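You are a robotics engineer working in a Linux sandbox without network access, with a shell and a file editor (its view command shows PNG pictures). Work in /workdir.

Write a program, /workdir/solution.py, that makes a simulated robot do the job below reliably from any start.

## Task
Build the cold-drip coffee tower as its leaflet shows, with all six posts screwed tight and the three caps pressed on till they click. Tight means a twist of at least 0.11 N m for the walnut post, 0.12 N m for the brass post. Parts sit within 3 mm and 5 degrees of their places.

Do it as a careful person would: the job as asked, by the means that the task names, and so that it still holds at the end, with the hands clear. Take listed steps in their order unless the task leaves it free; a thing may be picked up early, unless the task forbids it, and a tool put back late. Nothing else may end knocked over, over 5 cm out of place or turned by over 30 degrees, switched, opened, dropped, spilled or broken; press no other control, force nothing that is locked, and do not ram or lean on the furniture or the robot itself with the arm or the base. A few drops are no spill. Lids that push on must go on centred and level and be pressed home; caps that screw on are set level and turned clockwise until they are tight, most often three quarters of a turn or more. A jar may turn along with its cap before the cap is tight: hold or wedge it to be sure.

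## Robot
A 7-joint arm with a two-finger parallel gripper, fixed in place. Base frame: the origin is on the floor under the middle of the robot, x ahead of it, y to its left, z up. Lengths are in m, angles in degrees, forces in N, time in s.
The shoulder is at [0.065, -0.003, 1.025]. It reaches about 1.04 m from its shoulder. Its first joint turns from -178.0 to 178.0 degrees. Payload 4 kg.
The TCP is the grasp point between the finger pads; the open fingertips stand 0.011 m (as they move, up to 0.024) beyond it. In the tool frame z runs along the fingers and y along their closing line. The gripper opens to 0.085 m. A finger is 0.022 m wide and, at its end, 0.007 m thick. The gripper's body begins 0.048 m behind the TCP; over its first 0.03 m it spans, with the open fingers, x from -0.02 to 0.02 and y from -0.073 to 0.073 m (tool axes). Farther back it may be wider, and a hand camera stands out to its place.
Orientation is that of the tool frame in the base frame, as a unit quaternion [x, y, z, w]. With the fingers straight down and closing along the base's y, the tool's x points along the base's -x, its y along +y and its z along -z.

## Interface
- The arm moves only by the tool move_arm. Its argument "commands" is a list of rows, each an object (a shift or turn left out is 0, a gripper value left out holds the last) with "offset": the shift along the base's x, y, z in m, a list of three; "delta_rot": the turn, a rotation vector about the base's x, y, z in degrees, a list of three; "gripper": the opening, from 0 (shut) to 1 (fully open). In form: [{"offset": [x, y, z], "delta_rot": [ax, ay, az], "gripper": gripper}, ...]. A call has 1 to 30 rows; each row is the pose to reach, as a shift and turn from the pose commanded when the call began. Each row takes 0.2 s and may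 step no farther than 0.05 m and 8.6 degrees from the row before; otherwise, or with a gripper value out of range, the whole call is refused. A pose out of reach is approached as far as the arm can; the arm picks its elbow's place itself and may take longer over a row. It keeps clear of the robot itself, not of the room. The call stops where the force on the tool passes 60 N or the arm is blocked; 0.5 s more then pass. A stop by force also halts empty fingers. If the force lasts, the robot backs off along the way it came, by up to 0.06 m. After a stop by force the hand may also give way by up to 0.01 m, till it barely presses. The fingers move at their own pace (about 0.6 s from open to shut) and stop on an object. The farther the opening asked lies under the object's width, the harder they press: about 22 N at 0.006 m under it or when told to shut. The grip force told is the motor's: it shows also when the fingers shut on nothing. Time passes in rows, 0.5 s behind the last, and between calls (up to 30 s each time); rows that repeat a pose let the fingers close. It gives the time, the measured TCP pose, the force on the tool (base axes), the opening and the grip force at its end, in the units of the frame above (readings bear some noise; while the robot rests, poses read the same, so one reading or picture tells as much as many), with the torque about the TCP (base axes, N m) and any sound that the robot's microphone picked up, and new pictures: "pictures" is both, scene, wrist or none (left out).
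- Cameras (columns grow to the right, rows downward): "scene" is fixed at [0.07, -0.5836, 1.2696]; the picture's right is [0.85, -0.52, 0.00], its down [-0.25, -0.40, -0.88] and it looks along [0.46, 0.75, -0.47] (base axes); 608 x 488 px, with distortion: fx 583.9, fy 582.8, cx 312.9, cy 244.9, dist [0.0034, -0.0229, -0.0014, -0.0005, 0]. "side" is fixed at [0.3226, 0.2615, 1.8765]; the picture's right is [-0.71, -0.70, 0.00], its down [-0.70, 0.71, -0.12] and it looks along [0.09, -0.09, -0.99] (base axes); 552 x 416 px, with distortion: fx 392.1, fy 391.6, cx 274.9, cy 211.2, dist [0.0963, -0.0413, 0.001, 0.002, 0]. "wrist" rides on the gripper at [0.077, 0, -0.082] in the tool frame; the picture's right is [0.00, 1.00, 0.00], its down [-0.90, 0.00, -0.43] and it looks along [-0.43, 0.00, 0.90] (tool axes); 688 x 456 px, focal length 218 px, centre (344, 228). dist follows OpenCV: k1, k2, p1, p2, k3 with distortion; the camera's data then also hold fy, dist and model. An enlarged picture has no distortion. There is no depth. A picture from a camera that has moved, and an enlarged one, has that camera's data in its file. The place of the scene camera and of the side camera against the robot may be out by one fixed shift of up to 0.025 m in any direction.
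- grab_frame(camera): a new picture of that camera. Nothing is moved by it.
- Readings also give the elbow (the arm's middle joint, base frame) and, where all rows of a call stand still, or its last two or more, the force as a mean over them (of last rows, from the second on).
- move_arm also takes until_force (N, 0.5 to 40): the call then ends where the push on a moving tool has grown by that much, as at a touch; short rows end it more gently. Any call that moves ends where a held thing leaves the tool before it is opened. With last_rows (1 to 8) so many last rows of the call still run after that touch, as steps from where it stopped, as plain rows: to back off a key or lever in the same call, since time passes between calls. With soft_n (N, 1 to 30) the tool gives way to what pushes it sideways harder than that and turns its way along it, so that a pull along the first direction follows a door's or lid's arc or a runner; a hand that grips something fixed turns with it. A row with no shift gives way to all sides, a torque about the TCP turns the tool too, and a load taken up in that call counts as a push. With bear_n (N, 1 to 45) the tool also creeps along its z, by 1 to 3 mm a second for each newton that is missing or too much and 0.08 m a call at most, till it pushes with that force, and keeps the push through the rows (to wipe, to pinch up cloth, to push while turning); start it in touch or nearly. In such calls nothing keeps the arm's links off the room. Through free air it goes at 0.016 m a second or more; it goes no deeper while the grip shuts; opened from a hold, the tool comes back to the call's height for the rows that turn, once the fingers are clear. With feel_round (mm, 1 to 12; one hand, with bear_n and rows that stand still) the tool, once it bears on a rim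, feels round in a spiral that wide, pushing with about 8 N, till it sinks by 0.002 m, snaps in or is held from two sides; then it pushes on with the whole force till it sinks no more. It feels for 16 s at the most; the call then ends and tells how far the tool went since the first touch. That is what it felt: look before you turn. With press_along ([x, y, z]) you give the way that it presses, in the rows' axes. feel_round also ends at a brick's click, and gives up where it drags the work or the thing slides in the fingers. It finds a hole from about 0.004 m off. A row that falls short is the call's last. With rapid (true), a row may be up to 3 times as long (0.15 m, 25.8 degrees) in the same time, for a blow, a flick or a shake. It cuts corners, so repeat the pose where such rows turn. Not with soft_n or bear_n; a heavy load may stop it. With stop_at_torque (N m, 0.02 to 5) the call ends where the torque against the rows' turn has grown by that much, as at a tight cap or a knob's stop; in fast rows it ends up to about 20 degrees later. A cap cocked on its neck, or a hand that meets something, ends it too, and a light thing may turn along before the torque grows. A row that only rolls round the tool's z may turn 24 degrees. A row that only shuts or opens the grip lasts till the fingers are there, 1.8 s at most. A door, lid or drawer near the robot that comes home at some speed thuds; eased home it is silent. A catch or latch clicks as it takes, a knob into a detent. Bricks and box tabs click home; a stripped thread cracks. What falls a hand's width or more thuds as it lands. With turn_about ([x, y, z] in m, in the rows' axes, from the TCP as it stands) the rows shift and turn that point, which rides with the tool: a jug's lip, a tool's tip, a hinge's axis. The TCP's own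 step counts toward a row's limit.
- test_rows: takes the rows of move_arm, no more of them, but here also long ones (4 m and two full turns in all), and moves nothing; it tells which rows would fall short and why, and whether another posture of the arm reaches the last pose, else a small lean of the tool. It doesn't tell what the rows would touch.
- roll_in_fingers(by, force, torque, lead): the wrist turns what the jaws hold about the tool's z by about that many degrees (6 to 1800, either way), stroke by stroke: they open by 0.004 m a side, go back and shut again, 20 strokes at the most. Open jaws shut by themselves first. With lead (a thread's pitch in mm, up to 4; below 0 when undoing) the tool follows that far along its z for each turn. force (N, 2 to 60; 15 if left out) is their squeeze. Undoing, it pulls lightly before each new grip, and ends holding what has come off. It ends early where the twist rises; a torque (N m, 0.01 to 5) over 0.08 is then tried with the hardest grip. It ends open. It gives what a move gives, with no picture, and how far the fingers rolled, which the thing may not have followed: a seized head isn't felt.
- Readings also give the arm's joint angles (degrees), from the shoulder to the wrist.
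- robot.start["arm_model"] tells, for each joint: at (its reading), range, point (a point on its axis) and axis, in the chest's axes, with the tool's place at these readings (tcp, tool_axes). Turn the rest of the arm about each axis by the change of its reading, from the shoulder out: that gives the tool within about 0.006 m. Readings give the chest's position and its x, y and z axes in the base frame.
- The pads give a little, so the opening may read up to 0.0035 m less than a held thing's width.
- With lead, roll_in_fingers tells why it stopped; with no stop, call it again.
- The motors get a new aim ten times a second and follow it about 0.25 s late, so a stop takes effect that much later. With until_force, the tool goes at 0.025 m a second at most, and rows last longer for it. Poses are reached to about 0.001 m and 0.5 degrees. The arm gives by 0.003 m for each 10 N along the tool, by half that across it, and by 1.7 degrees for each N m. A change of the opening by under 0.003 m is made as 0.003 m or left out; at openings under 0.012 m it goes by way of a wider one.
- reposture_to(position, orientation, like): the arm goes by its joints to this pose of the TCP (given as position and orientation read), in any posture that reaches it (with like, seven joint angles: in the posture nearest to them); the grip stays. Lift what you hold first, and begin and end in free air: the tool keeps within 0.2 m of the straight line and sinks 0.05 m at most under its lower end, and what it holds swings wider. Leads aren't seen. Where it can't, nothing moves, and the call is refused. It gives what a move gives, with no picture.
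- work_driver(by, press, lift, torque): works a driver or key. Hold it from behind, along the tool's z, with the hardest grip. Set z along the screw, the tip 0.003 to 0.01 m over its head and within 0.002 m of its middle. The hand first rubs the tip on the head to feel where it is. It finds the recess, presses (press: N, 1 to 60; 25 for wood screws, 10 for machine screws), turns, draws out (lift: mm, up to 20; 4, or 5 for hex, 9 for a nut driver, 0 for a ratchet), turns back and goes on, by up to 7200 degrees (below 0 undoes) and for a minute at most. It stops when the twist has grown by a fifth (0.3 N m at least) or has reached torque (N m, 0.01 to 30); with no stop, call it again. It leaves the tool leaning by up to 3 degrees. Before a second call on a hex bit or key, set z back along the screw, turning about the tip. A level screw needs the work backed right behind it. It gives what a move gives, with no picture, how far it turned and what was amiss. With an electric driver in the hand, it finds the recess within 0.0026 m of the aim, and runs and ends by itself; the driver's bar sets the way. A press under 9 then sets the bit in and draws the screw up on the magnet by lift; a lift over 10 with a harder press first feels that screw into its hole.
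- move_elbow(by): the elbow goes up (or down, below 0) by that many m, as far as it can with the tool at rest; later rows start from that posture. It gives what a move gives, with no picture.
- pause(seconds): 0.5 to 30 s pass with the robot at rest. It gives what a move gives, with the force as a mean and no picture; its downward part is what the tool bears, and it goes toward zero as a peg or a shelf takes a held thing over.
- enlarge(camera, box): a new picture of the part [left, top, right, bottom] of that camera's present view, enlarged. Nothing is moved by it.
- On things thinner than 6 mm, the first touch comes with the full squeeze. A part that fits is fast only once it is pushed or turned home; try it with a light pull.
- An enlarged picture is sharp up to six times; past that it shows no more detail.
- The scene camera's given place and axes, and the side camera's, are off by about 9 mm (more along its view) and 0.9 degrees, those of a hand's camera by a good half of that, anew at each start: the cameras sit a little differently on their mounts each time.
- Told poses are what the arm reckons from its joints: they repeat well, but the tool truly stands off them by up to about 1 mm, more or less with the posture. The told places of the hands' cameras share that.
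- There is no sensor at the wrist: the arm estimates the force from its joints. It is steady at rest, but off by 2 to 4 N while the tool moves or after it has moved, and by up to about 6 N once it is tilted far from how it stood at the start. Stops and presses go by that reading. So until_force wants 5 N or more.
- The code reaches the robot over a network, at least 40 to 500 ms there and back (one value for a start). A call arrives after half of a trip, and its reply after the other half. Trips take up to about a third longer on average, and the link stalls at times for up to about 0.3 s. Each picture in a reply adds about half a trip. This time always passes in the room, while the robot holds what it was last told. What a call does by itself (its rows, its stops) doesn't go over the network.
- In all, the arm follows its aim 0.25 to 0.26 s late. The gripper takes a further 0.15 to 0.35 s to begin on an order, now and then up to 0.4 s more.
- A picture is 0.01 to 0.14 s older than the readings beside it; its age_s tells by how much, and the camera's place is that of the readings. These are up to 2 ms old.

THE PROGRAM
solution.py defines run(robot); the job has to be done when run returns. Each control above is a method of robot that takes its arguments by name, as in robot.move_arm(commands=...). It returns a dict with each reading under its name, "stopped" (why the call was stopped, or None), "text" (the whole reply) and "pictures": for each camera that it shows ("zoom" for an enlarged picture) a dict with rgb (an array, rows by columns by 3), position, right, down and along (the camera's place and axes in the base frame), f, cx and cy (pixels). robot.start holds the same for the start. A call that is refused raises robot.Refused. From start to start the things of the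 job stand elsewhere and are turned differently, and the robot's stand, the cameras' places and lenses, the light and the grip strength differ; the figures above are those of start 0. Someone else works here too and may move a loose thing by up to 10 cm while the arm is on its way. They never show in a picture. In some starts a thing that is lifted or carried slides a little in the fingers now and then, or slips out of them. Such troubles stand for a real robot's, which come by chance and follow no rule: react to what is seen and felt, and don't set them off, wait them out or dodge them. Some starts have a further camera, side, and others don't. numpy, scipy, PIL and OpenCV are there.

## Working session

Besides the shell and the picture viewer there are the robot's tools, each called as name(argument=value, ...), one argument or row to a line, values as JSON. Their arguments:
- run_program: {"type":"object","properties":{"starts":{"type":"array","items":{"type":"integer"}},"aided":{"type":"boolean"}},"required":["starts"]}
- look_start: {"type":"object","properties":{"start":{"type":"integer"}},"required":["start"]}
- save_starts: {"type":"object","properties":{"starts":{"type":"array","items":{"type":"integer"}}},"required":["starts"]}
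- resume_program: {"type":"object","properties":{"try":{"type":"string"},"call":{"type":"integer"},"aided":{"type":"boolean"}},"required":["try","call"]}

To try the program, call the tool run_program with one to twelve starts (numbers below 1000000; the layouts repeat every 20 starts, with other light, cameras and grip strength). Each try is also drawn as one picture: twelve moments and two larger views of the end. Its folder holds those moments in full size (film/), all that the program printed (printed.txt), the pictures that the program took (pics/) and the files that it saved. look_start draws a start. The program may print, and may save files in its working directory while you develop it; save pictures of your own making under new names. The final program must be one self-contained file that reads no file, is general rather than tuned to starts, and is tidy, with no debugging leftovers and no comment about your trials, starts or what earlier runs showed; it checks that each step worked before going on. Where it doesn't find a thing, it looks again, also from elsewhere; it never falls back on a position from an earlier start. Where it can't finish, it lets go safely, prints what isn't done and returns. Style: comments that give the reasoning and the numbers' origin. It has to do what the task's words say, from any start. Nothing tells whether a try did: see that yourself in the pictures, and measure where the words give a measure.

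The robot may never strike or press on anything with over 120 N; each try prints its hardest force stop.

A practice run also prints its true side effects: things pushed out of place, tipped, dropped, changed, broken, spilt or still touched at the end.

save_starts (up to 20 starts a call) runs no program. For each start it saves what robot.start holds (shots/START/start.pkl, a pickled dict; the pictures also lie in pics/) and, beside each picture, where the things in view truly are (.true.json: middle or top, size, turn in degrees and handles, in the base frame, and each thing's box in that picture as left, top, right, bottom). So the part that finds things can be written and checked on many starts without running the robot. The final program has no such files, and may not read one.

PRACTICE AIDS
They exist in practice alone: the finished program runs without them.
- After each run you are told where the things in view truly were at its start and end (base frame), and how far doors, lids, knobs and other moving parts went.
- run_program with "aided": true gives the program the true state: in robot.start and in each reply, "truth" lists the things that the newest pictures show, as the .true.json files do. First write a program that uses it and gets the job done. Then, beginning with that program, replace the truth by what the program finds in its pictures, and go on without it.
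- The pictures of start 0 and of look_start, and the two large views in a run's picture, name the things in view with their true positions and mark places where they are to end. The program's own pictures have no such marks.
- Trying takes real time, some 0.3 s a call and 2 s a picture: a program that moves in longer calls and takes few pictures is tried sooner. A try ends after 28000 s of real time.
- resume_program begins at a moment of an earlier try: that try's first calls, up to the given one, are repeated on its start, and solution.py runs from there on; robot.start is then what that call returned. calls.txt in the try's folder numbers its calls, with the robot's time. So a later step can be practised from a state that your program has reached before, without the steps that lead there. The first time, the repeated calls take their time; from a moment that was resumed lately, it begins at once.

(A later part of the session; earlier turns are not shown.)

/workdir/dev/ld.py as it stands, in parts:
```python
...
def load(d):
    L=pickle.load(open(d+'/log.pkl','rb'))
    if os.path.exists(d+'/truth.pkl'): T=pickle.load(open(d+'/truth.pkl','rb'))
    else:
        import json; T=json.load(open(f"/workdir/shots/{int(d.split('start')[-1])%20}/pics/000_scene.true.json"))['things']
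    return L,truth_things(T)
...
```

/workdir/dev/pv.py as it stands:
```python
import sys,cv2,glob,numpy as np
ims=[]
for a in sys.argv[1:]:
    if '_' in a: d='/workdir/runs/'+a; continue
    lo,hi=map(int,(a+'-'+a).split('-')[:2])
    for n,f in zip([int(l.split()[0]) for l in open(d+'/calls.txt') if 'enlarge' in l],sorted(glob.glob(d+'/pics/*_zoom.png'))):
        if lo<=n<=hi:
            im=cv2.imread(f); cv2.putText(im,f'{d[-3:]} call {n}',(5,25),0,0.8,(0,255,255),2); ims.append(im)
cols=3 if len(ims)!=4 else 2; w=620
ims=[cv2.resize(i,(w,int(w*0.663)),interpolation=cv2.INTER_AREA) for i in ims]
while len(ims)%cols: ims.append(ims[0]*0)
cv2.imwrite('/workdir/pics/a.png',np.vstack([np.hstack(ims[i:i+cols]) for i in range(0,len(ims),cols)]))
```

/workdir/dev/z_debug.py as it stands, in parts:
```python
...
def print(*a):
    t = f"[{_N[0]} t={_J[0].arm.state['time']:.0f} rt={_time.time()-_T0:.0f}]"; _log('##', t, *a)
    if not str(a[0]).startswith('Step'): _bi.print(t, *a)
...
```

```bash
cd /workdir; cat src/f_job.py
```

```text
# ---------------------------------------------------------------------------- the job

# The leaflet's steps: the part, what takes it, and in mm the height of its foot over that one's,
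# how deep it goes in, and how high it rides before it is screwed or pressed home.
LEAFLET = [(BEAKER, BASE, 22, 4, 0), (LID, BEAKER, 63, 7, 0), *[(WALNUT_POST, BASE, 22, 12, 4)] * 3,
           (SHELF, BASE, 130, 22.5, 0), (CUP, SHELF, -16, 26, 0), (SCREEN, CUP, 5, 65, 0),
           *[(BRASS_POST, BASE, 140, 12.5, 4)] * 3, (SHELF, BASE, 245, 18, 0),
           *[(CAP, BASE, 255, 8, 1.5)] * 3, (JAR, SHELF, -30, 40, 0), (JAR_LID, JAR, 88, 7, 0)]
# The plainest are looked for first, so that they are not taken for others.
SEARCH_ORDER = [SHELF, JAR, BEAKER, LID, CUP, SCREEN, JAR_LID, BRASS_POST, WALNUT_POST, CAP]
# Distance and heading from the shoulder, and lean, of views that together cover the table in
# reach at least twice.  They take the picture's upper part, which the fingers leave free.
OVERVIEW = [(0.47, 50, 10), (0.6, 55, 15), (0.6, 36, 15), (0.6, 18, 26), (0.6, 8, 15),
            (0.6, -12, 15), (0.47, -25, 10), (0.47, 0, 10), (0.47, 25, 10)]
OVERVIEW_BOX = (156, 10, 532, 259)
SEEN, SURE = 0.22, 0.42     # matches: a true part's is mostly over the second, a false one's under the first
PITCH, TWIST = 1.25, 0.15   # the posts' M8 thread in mm, and N m: a quarter over the task's twist
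# Radius in mm and headings of the touches round a seat.  Their spacing is within the parts' play of
# 1.2 mm or more, and they begin along the camera's line of sight, where a picture tells least.
RINGS = [(0, []), (1.2, [180, 0, 120, 300, 240, 60]), (2.1, [150, 330, 210, 30, 90, 270])]
ATTEMPTS = 6


class Job:
    def __init__(self, robot):
        self.arm, self.camera, self.room = Arm(robot), Camera(), Room()
        self.held = self.origin = self.lost_at = None       # the part in the tool's frame, and where it lay
        self.views, self.first_views, self.rounds = [], [], 0
        self.refuted = []           # things that a closer look did not bear out
        self.done = 0

    # ------------------------------------------------------------------------ moving

    def travel(self, pose, opening=None):
        arm = self.arm
        widest = max(arm.opening, opening or 0)
        arm.raise_elbow()
        arm.glide(self.room.route(arm.aim, pose, widest, self.held, arm.posture(arm.aim)), opening)

    def lookout(self, distance=0.47, heading=25, lean=10):
        return Pose.pointing(SHOULDER * FLAT + distance * level(heading) + UP * (self.room.table + 0.45),
                             heading, lean).within_reach()

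    # ------------------------------------------------------------------------ looking

    def overview(self):
        """Pictures of the whole table.  They are always taken from the same places, so that what
        has changed since the first ones stands out."""
        self.arm.glide(column(self.arm.aim, self.lookout().tcp[2]))
        self.arm.reposture(self.lookout(*OVERVIEW[0]))
        views = []
        for place in OVERVIEW:
            self.travel(self.lookout(*place))
            views.append(self.arm.picture(OVERVIEW_BOX, self.camera))
        for view, first in zip(views, self.first_views):
            view.before = first
        self.views, self.first_views = views, self.first_views or list(views)

    def look_around(self, centre):
        """Further, slanting pictures, which see behind and under things; each time from other sides."""
        self.rounds += 1
        outward, points = heading_of(centre - SHOULDER) + wrap(17 * self.rounds, 45), self.room.obstacles()
        for heading in outward + np.array([85, 40, 0, -40, -85]):
            tcp = centre * FLAT - 0.2 * level(heading) + UP * (self.room.table + 0.3)
            pose = Pose.pointing(tcp, heading, 28).within_reach()
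            if pose.reachable() and self.room.column_gaps([pose], FULL_OPENING, points).min() > CLEAR:
                self.travel(pose)
                self.views.append(self.arm.picture(OVERVIEW_BOX, self.camera))

    def close_up(self, *things, margin=8 * MM):
        points = np.concatenate([thing.skin() for thing in things])
        shifts = margin * np.r_[np.eye(3), -np.eye(3)]
        return self.arm.close_up(np.concatenate([points + shift for shift in shifts]), self.camera)

    def calibrate(self):
        """Find the camera's place on its mount, and the table's height, from a shelf's sharp circles."""
        self.camera, self.first_views = Camera(), []
        self.overview()
        spots = self.room.spots()
        spots = spots[spots[:, 2] == spots[:, 2].max()]
        colours = np.concatenate([values[inside] for values, inside in
                                  (view.read(view.smooth, spots[::17]) for view in self.views)])
        red, green, blue = colours.T
        self.camera.gain = WOOD_COLOUR / np.median(colours[(red > 1.2 * blue) & (green < 1.6 * blue)], 0)
        # Till then the views do not agree, so each is searched by itself.
        models = [Thing(SHELF, np.zeros(3))]
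        shelves = [shelf for view in self.views
                   for score, shelf in search([view], models, 2, spots, []) if score > SURE]
        if not shelves:
            raise Trouble("no shelf is to be seen")
        shelf, views = min(shelves, key=lambda shelf: norm(shelf.foot - SHOULDER)), []
        shelf.move(0, swing(shelf.axis, UP))        # it lies level, whatever one view made of it
        outward = heading_of(shelf.foot - SHOULDER)
        # Turns of the hand tell the camera's shift, and its travel tells the camera's turn.
        for spin, lean, back, side in ((75, 30, 0.06, 0), (0, 8, 0.03, 0.07),
                                       (-75, 30, 0.06, 0), (0, -12, 0, -0.07)):
            heading = outward + spin
            tcp = shelf.foot + 0.15 * UP - back * level(heading) + side * level(heading + 90)
            self.travel(Pose.pointing(tcp, heading, lean).within_reach())
            views.append(self.close_up(shelf, margin=15 * MM))
        fit(views, {shelf: freedom(10, 0, 5)}, start=12, calibrate=True)
        fit(views + self.views, {shelf: freedom(3, 0, 3)}, start=1.5, calibrate=True)
        if min(edge_match(some, shelf) for some in (views, self.views)) < 0.55:     # a true fit has 0.7
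            raise Trouble("the camera could not be calibrated")
        self.room.table = shelf.foot[2] - TRAY - RAILS

    def rest(self, views, thing):
        """Where a fit comes near a way of lying flat, that is how the thing lies."""
        tilt = min(thing.shape.tilts, key=lambda tilt: abs(tilt - thing.tilt))
        spot = self.room.supports(thing)[0]
        if abs(tilt - thing.tilt) > 4 or abs(spot[2] - thing.bottom) > 3 * MM:
            return False
        thing.move(0, swing(thing.axis, Thing.resting(thing.shape, spot, tilt, heading_of(thing.axis)).axis))
        thing.move(UP * (spot[2] - thing.bottom), np.zeros(3))
        fit(views, {thing: freedom((2, 2, 0), 0, 2)}, self.room.things(), start=2)
        return True

    def find_tower(self):
        """Find the base at first, and later the tower, if it has been moved, by its topmost board."""
        def placed(shift, yaw):
            trial = Tower([part.shifted() for part in parts])
            trial.move(shift, UP * yaw)
            fit(self.views, {trial: freedom((3, 3, 0), 0, 2)}, room.loose, start=4)
            return edge_match(self.views, trial, room.loose), trial

        room = self.room
        parts = room.tower.parts or [Thing(BASE, UP * room.table)]
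        rated = [placed(0, 0) if room.tower.parts else (0, None)]
        if rated[0][0] < SURE:
            top, spots = [part for part in parts if part.shape.trio][-1], room.spots()
            spots = spots[spots[:, 2] == room.table] * FLAT
            for _, board in search(self.views, [top.shifted(-top.foot * FLAT)], 1, spots, []):
                rated += [placed((board.middle - top.middle) * FLAT, yaw) for yaw in range(-60, 60, 6)]
        score, tower = max(rated, key=lambda pair: pair[0])
        if score < SEEN:
            raise Trouble("the base is not to be seen")
        room.tower = tower
        for part in tower.parts:        # these two hang in a shelf's hole, where a jolt can shift them
            if part.shape in (CUP, JAR):
                fit(self.views, {part: freedom((1, 1, 0))}, room.things(), start=2)

    def find(self, shape, least):
        """Look for the missing parts of a shape: upright first, then fallen over, and at last, when
        one has to make do with the `least` match, leaning anyhow."""
        def stages():
            yield resting_poses(shape, np.zeros(3), [0]), room.spots()
            yield resting_poses(shape, np.zeros(3), shape.tilts[1:]), room.spots()
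            if least < SURE and self.views[0].before:
                yield any_poses(shape), room.changes(self.views, shape)

        room, count, found = self.room, self.missing(shape), []
        for models, spots in stages():
            for score, thing in search(self.views, models, count + 1, spots, room.things()):
                doubts = sum(other.shape is shape and norm(other.middle - thing.middle) < shape.size / 4
                             for other in self.refuted)
                found.append((score * 0.7 ** doubts, thing))
            best = distinct(found, count, room.things())
            if sum(score > SURE for score, _ in best) == count:
                break
        room.loose += [thing for score, thing in best if score > least]

    def missing(self, shape):
        known = sum(thing.shape is shape for thing in self.room.things())
        return max(0, sum(step[0] is shape for step in LEAFLET) - known)

    def survey(self):
        """Bring all that is known of the table up to date, from the latest overview."""
        room = self.room
        room.find_edges(self.first_views)
        room.board = max(room.board, find_board(self.views, room.table), key=len)
        self.find_tower()
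        room.loose = [thing for thing in room.loose if settle(self.views, thing, room.things()) > SURE]
        for shape in filter(self.missing, SEARCH_ORDER):
            self.find(shape, SURE)
        if any(map(self.missing, SEARCH_ORDER)):
            self.look_around(room.tower.middle if self.lost_at is None or self.rounds % 2 else self.lost_at)
            for shape in filter(self.missing, SEARCH_ORDER):
                self.find(shape, SEEN)

    def confirm(self, views, thing):
        if match(views, thing, self.room.things()) < SEEN:
            self.room.loose.remove(thing)
            self.refuted.append(thing)
            raise Trouble(f"the {thing.shape.name} is not where it was seen")

    def inspect(self, thing):
        """Tell how a thing lies from two close views, trying all the ways in which it could."""
        def rate(trial):
            # The arm's told pose errs by a mm either way, so each view may shift the trial a little.
            copies = {view: trial.shifted() for view in views}
            for view, copy in copies.items():
                fit([view], {copy: freedom((1, 1, 0), 0, 2)}, others, start=2.5)
            trial.foot = np.mean([copy.foot for copy in copies.values()], 0)
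            discord = max(norm(copy.foot - trial.foot) for copy in copies.values()) / (2.5 * MM)
            # A cup's closed end has a plainer outline that also matches its open end, so it counts
            # too how many edges a trial explains beyond the quarter that it would hit by chance.
            edges = sum((edge_hits([view], copy, others) - 0.25).sum() for view, copy in copies.items())
            return (np.mean([match([view], copy, others) for view, copy in copies.items()]) * max(1, edges)
                    * np.exp(-discord ** 2) * (trial.bottom > room.table - 4 * MM))

        room, shape, views = self.room, thing.shape, []
        others = [other for other in room.things() if other is not thing]
        for pose in room.viewpoints(thing, self.arm.lens):
            self.travel(pose, GRIPS[shape].opening)
            views.append(self.close_up(thing, margin=12 * MM))
        if views:
            # A cap is too small for the overview to tell even roughly how it lies.
            flat = [pose for spot in room.supports(thing)[:2]
                    for pose in resting_poses(shape, spot, shape.tilts)
                    if shape is CAP or abs(pose.axis @ thing.axis) > 0.9]
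            leaning = [trial.shifted() for trial in [thing, thing] + flat]
            leaning[1].move(0, 180 * thing.axes[:, 0])      # end for end
            for trial in flat:
                fit(views, {trial: freedom((2, 2, 0), 0, 15)}, others, start=2.5)
            for trial in leaning:
                settle(views, trial, others)
            # Lying flat is much the likelier, and a freer fit gains a little by its freedom alone.
            best = max(flat + leaning, key=lambda trial: rate(trial) * (1.25 if trial in flat else 1))
            thing.foot, thing.axes = best.foot, best.axes
            self.rest(views, thing)
        self.confirm(views, thing)

    # ------------------------------------------------------------------------ handling

    def pick(self, thing, held):
        arm, room, grip = self.arm, self.room, GRIPS[thing.shape]
        self.travel(backed(Pose.putting(held, thing), held).within_reach(), grip.opening)
        views = [self.close_up(thing)]
        window = min(4, thing.shape.size / MM / 11)         # or a tray's edge might draw a small part away
        fit(views, {thing: freedom((3, 3, 0.3), 0.3, 2)}, room.things(), start=window)
        self.confirm(views, thing)
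        pose = Pose.putting(held, thing)
        back = backed(pose, held).within_reach()
        # A fingertip that meets a tray's edge just short of its aim still has enough of the part.
        blocked = (arm.touch([step.within_reach() for step in straight(back, pose, 5 * MM)], 8)
                   and norm(arm.pose.tcp - pose.tcp) > 6 * MM)
        if not blocked:
            arm.grip(grip.width - 12 * MM)
        # The pads give by up to 3.5 mm, and by twice that where only their tips bear.
        if blocked or not -9.5 * MM < arm.opening - grip.width < 2.5 * MM:
            room.misses.append(pose)
            arm.grip(grip.opening)
            arm.glide([back])
            raise Trouble(f"the fingers did not get hold of the {thing.shape.name}")
        way = [arm.aim] + [pose.shifted(shift) for shift in room.way_out(thing)]
        room.loose.remove(thing)
        self.held, self.origin = arm.pose.holding(thing), thing
        self.held.foot[1] = held.foot[1]            # the closing fingers centre it
        arm.glide([step for start, end in zip(way, way[1:]) for step in straight(start, end, 5 * MM)])

    def check_hold(self, seat):
        """Empty fingers shut to 12 mm under the part's width.  They may also have caught a sliding
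        brass post by its M8 stud.  It swivels there, so it has to be put down and taken anew; till
< truncated lines 255-258 >
..."the fingers are empty")
        if held.shape is BRASS_POST and opening < 9 * MM:
            tips = held.local([0, 0, fingertip(opening)])[2]
            held.foot = held.foot - held.axis * (BRASS_POST.height - 5 * MM - tips)
            if not seat.on_table:
                raise Trouble("the brass post has slid down to its stud")

    def sight_tower(self, views, seat, part):
        """Measure where the tower, and with it the seat, stands in a picture that also shows the part."""
        room, tower = self.room, self.room.tower
        fit(views, {tower: freedom((2, 2, 0.3), 0, 1)}, [part] + room.loose, start=3)
        if edge_match(views, tower, [part] + room.loose) < SEEN:
            raise Trouble("the tower is not where it was seen")
        if seat.on.shape is not BASE:               # it has some play in its own seat
            fit(views, {seat.on: freedom((0.5, 0.5, 0))}, [part] + room.things(), start=1)

    def sight(self, seat):
        """Measure in one picture how the part sits in the fingers and where its seat is, so that
        the camera's errors cancel.  The part may have slid down by as much as the pads allow."""
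        self.check_hold(seat)
        pose, others = self.arm.pose, self.room.things()
        part, rated = pose.carrying(self.held), []
        views = [self.close_up(part, seat.goal, seat.goal.shifted(-0.02 * UP), margin=12 * MM)]
        axes = turn(UP * heading_of(pose.axes[:, 1]))       # along the closing line, across it, up
        for slide, window in [(0, 1.2)] + [(slide * MM, 3.5) for slide in range(0, 25, 3)]:
            trial = part.shifted(-UP * slide)
            give = freedom((1, window / 3.5, 1.5 if slide else 0.4), (1, 0.7), 1, axes)
            fit(views, {trial: give}, others, start=window)
            # A squashed part looks smaller, as if it had gone off along the line of sight.  But a
            # slide goes straight down, and no slide is likelier than any.
            doubt = ((trial.middle - part.middle) @ axes[:, 1] / (6 * MM)) ** 2 + 0.1 * bool(slide)
            rated.append((edge_match(views, trial, others) - doubt, trial))
        part = max(rated, key=lambda pair: pair[0])[1]
        self.held = pose.holding(part)
        if not seat.on_table:
            self.sight_tower(views, seat, part)

    def set_down(self, seat, home):
        """Let the held part down from just over its seat to the pose `home`; tells whether it went in."""
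        arm, depth = self.arm, seat.entry - seat.rest

        def shortfall():
            return arm.pose.carrying(self.held).middle[2] - seat.goal.middle[2] - seat.rest

        # A part that has missed stands on the rim, the whole depth too high.
        allowed = np.clip(0.55 * depth, 2.3 * MM, 5 * MM)
        above = home.shifted(UP * (seat.entry + 5 * MM))
        # The press of 10 N seats the lids; short rows keep it from overshooting.
        way = straight(above, home.shifted(UP * (seat.rest - 25 * MM)), 2 * MM)
        touched = arm.touch([pose.within_reach() for pose in way], 10)
        if seat.on_table:
            return True
        if touched and allowed < shortfall() < depth - 6 * MM:      # well in, but it sticks
            arm.follow([arm.aim] * 2, bear_n=10, feel_round=2, press_along=[0, 0, -1])
        if touched and shortfall() < allowed:
            return True
        arm.glide(column(arm.aim, above.tcp[2]))
        return False

    def lower(self, seat, roll):
        """Carry the held part over its seat and put it in.  Where sight alone misses, rings of
        touches find the seat; sliding about on its rim would drag the light tower along."""
        arm = self.arm

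        def over(height):
            return Pose.putting(self.held, seat.goal.rolled(roll).shifted(UP * height))

        self.check_hold(seat)
        self.travel(over(seat.entry + HOVER).within_reach())
        for radius, headings in RINGS:
            self.sight(seat)
            arm.glide([over(seat.entry + 5 * MM).within_reach()] * 2)
            self.sight(seat)
            ring = radius * MM * level(heading_of(arm.pose.axes[:, 0]) + np.array(headings))
            if any(self.set_down(seat, over(0).shifted(aside)) for aside in [0, *ring]):
                return
            arm.glide(column(arm.aim, over(seat.entry + HOVER).tcp[2]))
        raise Trouble(f"the {seat.shape.name} does not go into its place")

    def release(self):
        arm, held = self.arm, self.held
        part = arm.pose.carrying(held)
        self.room.loose.append(part)
        self.held = None
        arm.grip(GRIPS[part.shape].opening)
        arm.glide([pose.within_reach() for pose in straight(arm.aim, backed(arm.aim, held), 0.02)])
        return part

    def transfer(self, thing, plan):
        roll, held, seat, final_roll = plan
        thing.axes = thing.rolled(roll).axes
        self.pick(thing, held)
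        try:
            self.lower(seat, final_roll)
        except Dropped:
            self.room.loose.append(seat.goal)       # it may have dropped in; the survey will tell
            raise
        return self.release()

    def table_seats(self, shape, tilt):
        """Seats on bare spots.  A part laid across the arm's line can be stood up from there."""
        spots = self.room.bare_spots(self.views, shape.size / 2 if tilt % 180 else shape.radius + 8 * MM)
        return [Seat(shape, Thing.resting(shape, spot, tilt, heading_of(spot - SHOULDER) + side))
                for spot in spots for side in ((110, -110) if tilt else (0,))]

    def set_aside(self):
        """Put down what the fingers hold, as nearly upright as the grip allows, or else where it lay."""
        shape, points = self.held.shape, self.room.obstacles()
        seats = ((seat, *self.room.placing(self.held, seat, points))
                 for tilt in shape.tilts for seat in self.table_seats(shape, tilt))
        self.lower(*next(((seat, roll) for seat, cost, roll in seats if cost < np.inf),
                         (Seat(shape, self.origin, entry=12 * MM), 0)))
        self.release()

    def shift_aside(self, thing):
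        """Stand a loose thing on the bare table, or lay it there so that it can be stood up next.
        The result is the thing in its new place, or None if the hand cannot get at it."""
        for tilt in (0, min(thing.shape.tilts, key=lambda tilt: abs(tilt - 90))):
            plan = self.room.plan(thing, self.table_seats(thing.shape, tilt))
            if plan:
                return self.transfer(thing, plan)
        return None

    def make_way(self):
        """Close behind the finished tower the hand could not get at a part, so it is moved early."""
        middle = self.room.tower.middle
        for thing in list(self.room.loose):
            away = (thing.middle - middle) * FLAT
            if norm(away) < 0.135 and away @ unit((middle - SHOULDER) * FLAT) > 0.09:
                self.inspect(thing)
                self.shift_aside(thing)

    def bring(self, seat, closely):
        """Bring a part to its seat, after turning it or clearing its neighbour away if need be."""
        room, shape = self.room, seat.shape
        parts = [thing for thing in room.loose if thing.shape is shape]
        if not parts:
            raise Trouble(f"no {shape.name} is to be seen")
        # One that has fallen comes first, before the tower grows round it; then the nearest, which
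        # is the least hemmed in.  One that has resisted comes last.
        thing = min(parts, key=lambda part: norm(part.middle - SHOULDER)
                    - 1.5 * (part.tilt > 20 or part.bottom > room.table + 0.02)
                    + sum(norm(miss.tcp - part.middle) < shape.size for miss in room.misses))
        for _ in range(5):
            if closely or 180 in shape.tilts or not self.rest(self.views, thing) or thing.tilt > 1:
                self.inspect(thing)
            plan = thing.tilt < 20 and room.plan(thing, [seat])
            if plan:
                return self.transfer(thing, plan)
            moved, closely = self.shift_aside(thing), True
            near = [other for other in room.loose if 0 < norm(other.middle - thing.middle) < 0.2]
            if moved:
                thing = moved
            elif not any(map(self.shift_aside, sorted(near, key=lambda other: -other.shape.height))):
                break
        raise Trouble(f"the hand cannot get at the {shape.name}")

    def accept(self, part, seat):
        """Check by sight that a part sits in its seat; from then on it belongs to the tower."""
        room, others = self.room, [other for other in self.room.things() if other is not part]
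        views = [self.close_up(part, seat.goal.shifted(-0.02 * UP))]
        self.sight_tower(views, seat, part)
        goal = seat.goal
        trials = [part.shifted(), goal.shifted(UP * seat.rest)]     # as it was let go, and as it should be
        for trial in trials:
            fit(views, {trial: freedom((0.8, 0.8, 1.2), 1, 2)}, others, start=2.5)
        best = max(trials, key=lambda trial: match(views, trial, others))
        part.foot, part.axes = best.foot, best.axes
        if match(views, part, room.things()) < SEEN or not seat.holds(part):
            raise Trouble(f"the {part.shape.name} does not sit in its place")
        part.foot, part.axes = goal.foot, goal.axes
        room.loose.remove(part)
        room.tower.parts.append(part)
        if not seat.rest:                           # all but posts and caps have some play
            fit(views, {part: freedom((0.8, 0.8, 0), 0, 1)}, room.things(), start=1.5)

    def screw(self, post):
        arm, grip = self.arm, GRIPS[post.shape]
        pose = Pose.pointing(post.foot + UP * (grip.low + 4 * MM + fingertip(grip.width)),
                             heading_of(post.foot - SHOULDER))
        back = backed(pose, pose.holding(post)).within_reach()
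        self.travel(back, grip.opening)
        if arm.touch([step.within_reach() for step in straight(back, pose, 5 * MM)], 8):
            raise Trouble("something is in the way over the post")
        for _ in range(5):              # the thread takes three turns, and a call makes two and a half
            stopped = arm.call("roll_in_fingers", by=1800, lead=PITCH, torque=TWIST)
            if stopped and "strokes slip" not in stopped:
                break
        arm.grip(grip.opening)
        arm.glide(column(arm.aim, back.tcp[2]))
        if not stopped or "torque asked" not in stopped:
            raise Trouble(f"the {post.shape.name} did not come tight: {stopped}")

    def press(self, cap):
        """Press a cap home with the shut fingertips; it clicks at about 18 N."""
        arm, top = self.arm, cap.foot + UP * CAP.height
        above = Pose.pointing(top + UP * (HOVER + fingertip(0)), heading_of(top - SHOULDER)).within_reach()
        pose = Pose(top - fingertip(0) * above.way, above.axes)
        self.travel(pose.shifted(8 * MM * UP), 0)
        for force in (24, 34):                      # the arm gives by nearly 1 mm for each newton
            pressed = arm.touch(straight(arm.aim, pose.shifted(-force * MM * UP), 1.2 * MM), force)
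            arm.glide([pose.shifted(8 * MM * UP)])
            if arm.snaps >= sum(part.shape is CAP for part in self.room.tower.parts):
                return
        # No push fit withstands more than 30 N, so after that a cap is home even if it went unheard.
        if not pressed:
            raise Trouble("the cap did not click")

    # ------------------------------------------------------------------------ the whole

    def seat(self, number):
        """The seat of the leaflet's step.  The far stud comes first, so nothing is carried over a post."""
        shape, taker, height, entry, rest = LEAFLET[number]
        on = [part for part in self.room.tower.parts[:number + 1] if part.shape is taker][-1]
        offset = UP * height * MM
        if rest:
            taken = [part.foot for part in self.room.tower.parts[:number + 1] if part.shape is shape]
            free = [stud for stud in offset + POST_CIRCLE * level(np.arange(3) * 120)
                    if all(norm(on.world(stud) - foot) > 0.03 for foot in taken)]
            offset = max(free, key=lambda stud: norm(on.world(stud) - SHOULDER))
        return Seat(shape, on, offset, entry * MM, rest * MM)

    def step(self, number, closely):
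        room, seat = self.room, self.seat(number)
        if seat.shape is LID:
            self.make_way()
        seated = [thing for thing in room.loose if seat.holds(thing)]
        if seated:
            self.inspect(seated[0])
        part = seated[0] if seated else self.bring(seat, closely)
        self.accept(part, seat)
        if seat.shape is CAP:
            self.press(part)
        elif seat.rest:
            self.screw(part)

    def recover(self):
        """Empty the hand and look at everything afresh, the part of the unfinished step too."""
        parts = self.room.tower.parts
        self.room.loose += parts[self.done + 1:]
        del parts[self.done + 1:]
        if self.held:
            self.set_aside()
        self.overview()
        self.survey()

    def note(self, trouble):
        print(f"  {trouble}")
        if isinstance(trouble, Dropped):
            self.held, self.lost_at = None, self.arm.pose.tcp

    def persist(self, action, afresh):
        """Try an action, which is told whether it has failed before, till it works."""
        for attempt in range(ATTEMPTS):
            try:
                if attempt:
                    afresh()
                return action(attempt > 0)
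            except (Trouble, ValueError) as trouble:        # the latter, if a picture gives nothing to go by
                self.note(trouble)
        raise Trouble(f"{ATTEMPTS} attempts have failed")

    def build(self):
        self.persist(lambda _: (self.calibrate(), self.survey()), lambda: None)
        for number, (shape, *_) in enumerate(LEAFLET):
            self.persist(functools.partial(self.step, number), self.recover)
            self.done += 1
            print(f"Step {self.done} of {len(LEAFLET)} is done: {shape.name}.")

    def finish(self):
        """Leave the hand empty and well clear."""
        def let_down():
            self.arm.touch(straight(self.arm.aim, self.arm.aim.shifted(-0.5 * UP), 5 * MM), 8)
            self.release()

        for action in (lambda: self.held and self.set_aside(), lambda: self.held and let_down(),
                       lambda: self.arm.glide(column(self.arm.aim, self.lookout().tcp[2])),
                       lambda: self.travel(self.lookout())):
            try:
                action()
            except Trouble as trouble:
                self.note(trouble)


def run(robot):
    job = Job(robot)
    try:
        job.build()
        print("The tower is built.")
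    except Trouble as trouble:
        print(f"Giving up, as {trouble}.  Not done:", ", ".join(step[0].name for step in LEAFLET[job.done:]))
    job.finish()
```

```bash
cd /workdir; for d in runs/01[5-9]_* runs/02[0-4]_*; do echo "$d $(stat -c %y $d/calls.txt 2>/dev/null| cut -c12-19) n=$(wc -l < $d/calls.txt 2>/dev/null) $(tail -1 $d/calls.txt 2>/dev/null)"; done | tail -52; ls -l --time-style=full-iso /tmp/solution_run0* | cut -c30-; grep -n -v -e move_arm -e enlarge runs/024_start145/calls.txt | tail -14; export OMP_NUM_THREADS=1; python dev/pv.py 024_start145 305-312; ls runs/024_start145 runs/024_start145/film
```

```text
runs/017_start100 00:00:00 n=345 345 1569.9 s move_arm
runs/017_start117 00:00:00 n=386 386 1711.5 s move_arm
runs/017_start118 00:00:00 n=346 346 1549.5 s move_arm
runs/017_start119 00:00:00 n=351 351 1670.7 s move_arm
runs/018_start100 00:00:00 n=371 371 1568.2 s move_arm
runs/018_start103 00:00:00 n=397 397 1575.5 s move_arm
runs/018_start117 00:00:00 n=465 465 1825.5 s move_arm
runs/018_start118 00:00:00 n=439 439 1675.6 s move_arm
runs/019_start120 00:00:00 n=373 373 1797.9 s move_arm
runs/019_start121 00:00:00 n=339 339 1583.4 s move_arm
runs/019_start122 00:00:00 n=347 347 1567.7 s move_arm
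runs/019_start123 00:00:00 n=374 374 1701.8 s move_arm
runs/019_start126 00:00:00 n=377 377 1693.9 s move_arm
runs/019_start128 00:00:00 n=370 370 1673.2 s move_arm
runs/019_start131 00:00:00 n=407 407 1811.1 s move_arm
runs/019_start132 00:00:00 n=383 383 1724.0 s move_arm
runs/019_start135 00:00:00 n=388 388 1707.5 s move_arm
runs/019_start136 00:00:00 n=343 343 1556.2 s move_arm
runs/019_start137 00:00:00 n=366 366 1669.2 s move_arm
runs/019_start138 00:00:00 n=375 375 1720.0 s move_arm
runs/020_start124 00:00:00 n=473 473 2196.1 s move_arm
runs/020_start125 00:00:00 n=361 361 1597.6 s move_arm
runs/020_start127 00:00:00 n=343 343 1608.1 s move_arm
runs/020_start129 00:00:00 n=366 366 1638.6 s move_arm
runs/020_start130 00:00:00 n=373 373 1678.8 s move_arm
runs/020_start133 00:00:00 n=361 361 1737.8 s move_arm
runs/020_start134 00:00:00 n=342 342 1621.8 s move_arm
runs/020_start139 00:00:00 n=340 340 1623.5 s move_arm
runs/021_start100 00:00:00 n=466 466 1867.9 s move_arm
runs/021_start103 00:00:00 n=518 518 1683.2 s move_arm
runs/021_start117 00:00:00 n=519 519 1982.4 s move_arm
runs/021_start124 00:00:00 n=378 378 1790.8 s move_arm
runs/022_start100 00:00:00 n=40 40 135.2 s move_arm
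runs/022_start103 00:00:00 n=41 41 135.7 s move_arm
runs/022_start117 00:00:00 n=50 50 192.3 s move_arm
runs/022_start118 00:00:00 n=41 41 135.4 s move_arm
runs/023_start100 00:00:00 n=89 89 265.6 s move_arm
runs/023_start103 00:00:00 n=91 91 268.8 s move_arm
runs/023_start117 00:00:00 n=100 100 330.1 s move_arm
runs/023_start118 00:00:00 n=93 93 271.1 s move_arm
runs/024_start140  n= 
runs/024_start141 00:00:00 n=352 352 1651.5 s move_arm
runs/024_start142 00:00:00 n=375 375 1641.0 s move_arm
runs/024_start143 00:00:00 n=354 354 1600.0 s move_arm
runs/024_start144 00:00:00 n=384 384 1650.3 s move_arm
runs/024_start145 00:00:00 n=314 314 1220.8 s move_arm
runs/024_start146 00:00:00 n=535 535 2461.1 s move_arm
runs/024_start147 00:00:00 n=374 374 1693.4 s move_arm
runs/024_start148 00:00:00 n=357 357 1592.2 s move_arm
runs/024_start149 00:00:00 n=339 339 1583.0 s move_arm
runs/024_start150 00:00:00 n=360 360 1753.0 s move_arm
runs/024_start151 00:00:00 n=404 404 1755.4 s move_arm
20 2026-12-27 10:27:14.230406625 +0000 /tmp/solution_run016.py
40 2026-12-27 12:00:44.961789399 +0000 /tmp/solution_run019.py
84 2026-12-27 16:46:30.924835090 +0000 /tmp/solution_run024.py
42:42 152.0 s move_elbow
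55:55 195.8 s move_elbow
84:84 327.3 s roll_in_fingers
85:85 353.1 s roll_in_fingers
103:103 464.5 s roll_in_fingers
104:104 490.3 s roll_in_fingers
122:122 603.8 s roll_in_fingers
123:123 629.1 s roll_in_fingers
126:126 636.2 s move_elbow
178:178 788.5 s reposture_to
214:214 931.9 s reposture_to
239:239 1007.1 s reposture_to
264:264 1077.6 s reposture_to
289:289 1148.1 s reposture_to
runs/024_start145:
calls.txt
film
film.png
pics
printed.txt
solution.py

runs/024_start145/film:
00_0s.png
01_28s.png
02_76s.png
03_126s.png
04_170s.png
05_237s.png
06_353s.png
07_490s.png
08_670s.png
09_793s.png
10_1003s.png
11_1221s.pngbash: runs/024_start140/calls.txt: No such file or directory
```

View /workdir/pics/a.png

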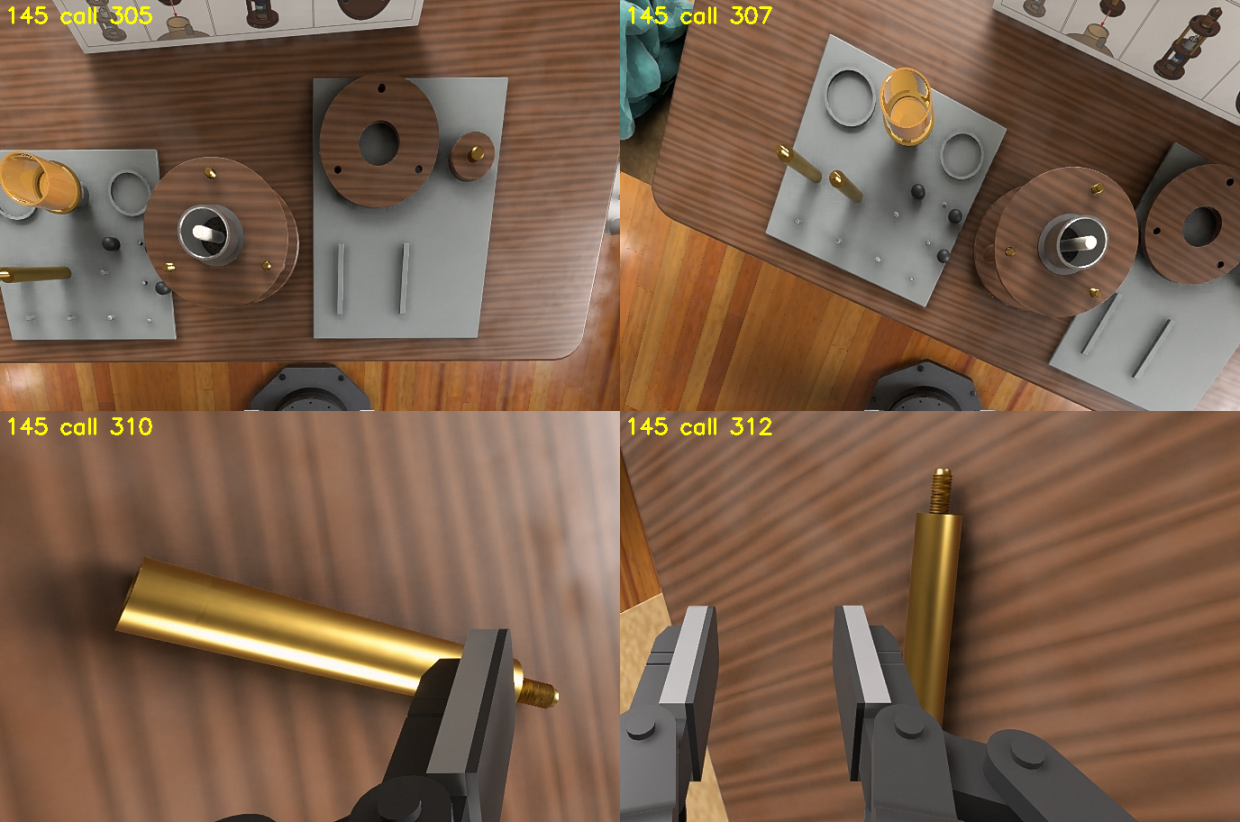

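```bash
cd /workdir; for d in runs/01[4-9]_* runs/02[0-4]_*; do echo "$(basename $d | cut -c1-3) $(stat -c %z $d | cut -c12-16)"; done | sort | uniq -c; ls -ld --time-style=+%s /tmp/bash_jobs.*/* | awk '{print $6}' | sort -n | awk 'NR>1 && $1-p>900 {print strftime("%H:%M",p,1), "->", strftime("%H:%M",$1,1), int(($1-p)/60) " min"} {p=$1}' | tail -12; for r in 014 015 016 017 018 019 020 021; do echo $r $(ls -d runs/${r}_* | wc -l) $(for d in runs/${r}_*; do tail -1 $d/calls.txt | cut -d' ' -f2; done | sort -n | tail -1); done; export OMP_NUM_THREADS=1; python dev/pv.py 024_start145 291-301;  python - <<'E'
import json,glob
for f in sorted(glob.glob('/workdir/runs/024_start145/pics/*_zoom.json'))[-2:]:
    j=json.load(open(f)); print({k:j[k] for k in j if k in('position','along')})
E
```

```text
      1 014 04:35
      1 014 04:37
      1 014 04:38
      1 014 05:57
      3 015 07:41
      1 015 07:42
      1 015 07:43
      1 015 07:46
      1 015 07:47
      1 015 08:00
      1 016 09:57
      1 016 09:58
      1 016 09:59
      1 016 10:03
      2 016 10:04
      1 016 10:05
      1 016 10:07
      1 016 10:08
      2 016 10:10
      1 016 10:25
      1 017 10:58
      1 017 10:59
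      1 017 11:00
      1 017 11:01
      1 018 11:54
      1 018 11:55
      1 018 11:56
      1 018 11:58
      1 019 12:54
      1 019 12:59
      2 019 13:01
      1 019 13:02
      4 019 13:04
      2 019 13:06
      1 019 13:10
      2 020 13:58
      3 020 13:59
      2 020 14:00
      1 020 14:27
      1 021 15:57
      1 021 16:00
      1 021 16:03
      1 021 16:06
      3 022 16:20
      1 022 16:26
      3 023 16:37
      1 023 16:42
      1 024 16:47
      1 024 17:35
      1 024 17:46
      2 024 17:47
      2 024 17:48
      2 024 17:50
      1 024 17:52
      1 024 17:53
      1 024 18:07
06:27 -> 18:11 704 min
014 4 2460.6
015 8 2100.8
016 12 1880.3
017 4 1711.5
018 4 1825.5
019 12 1811.1
020 8 2196.1
021 4 1982.4
{'position': [0.8036, 0.5088, 0.9556], 'along': [0.5584, -0.1037, -0.8231]}
{'position': [0.8701, 0.394, 0.955], 'along': [0.1863, 0.5364, -0.8231]}
```

View /workdir/pics/a.png

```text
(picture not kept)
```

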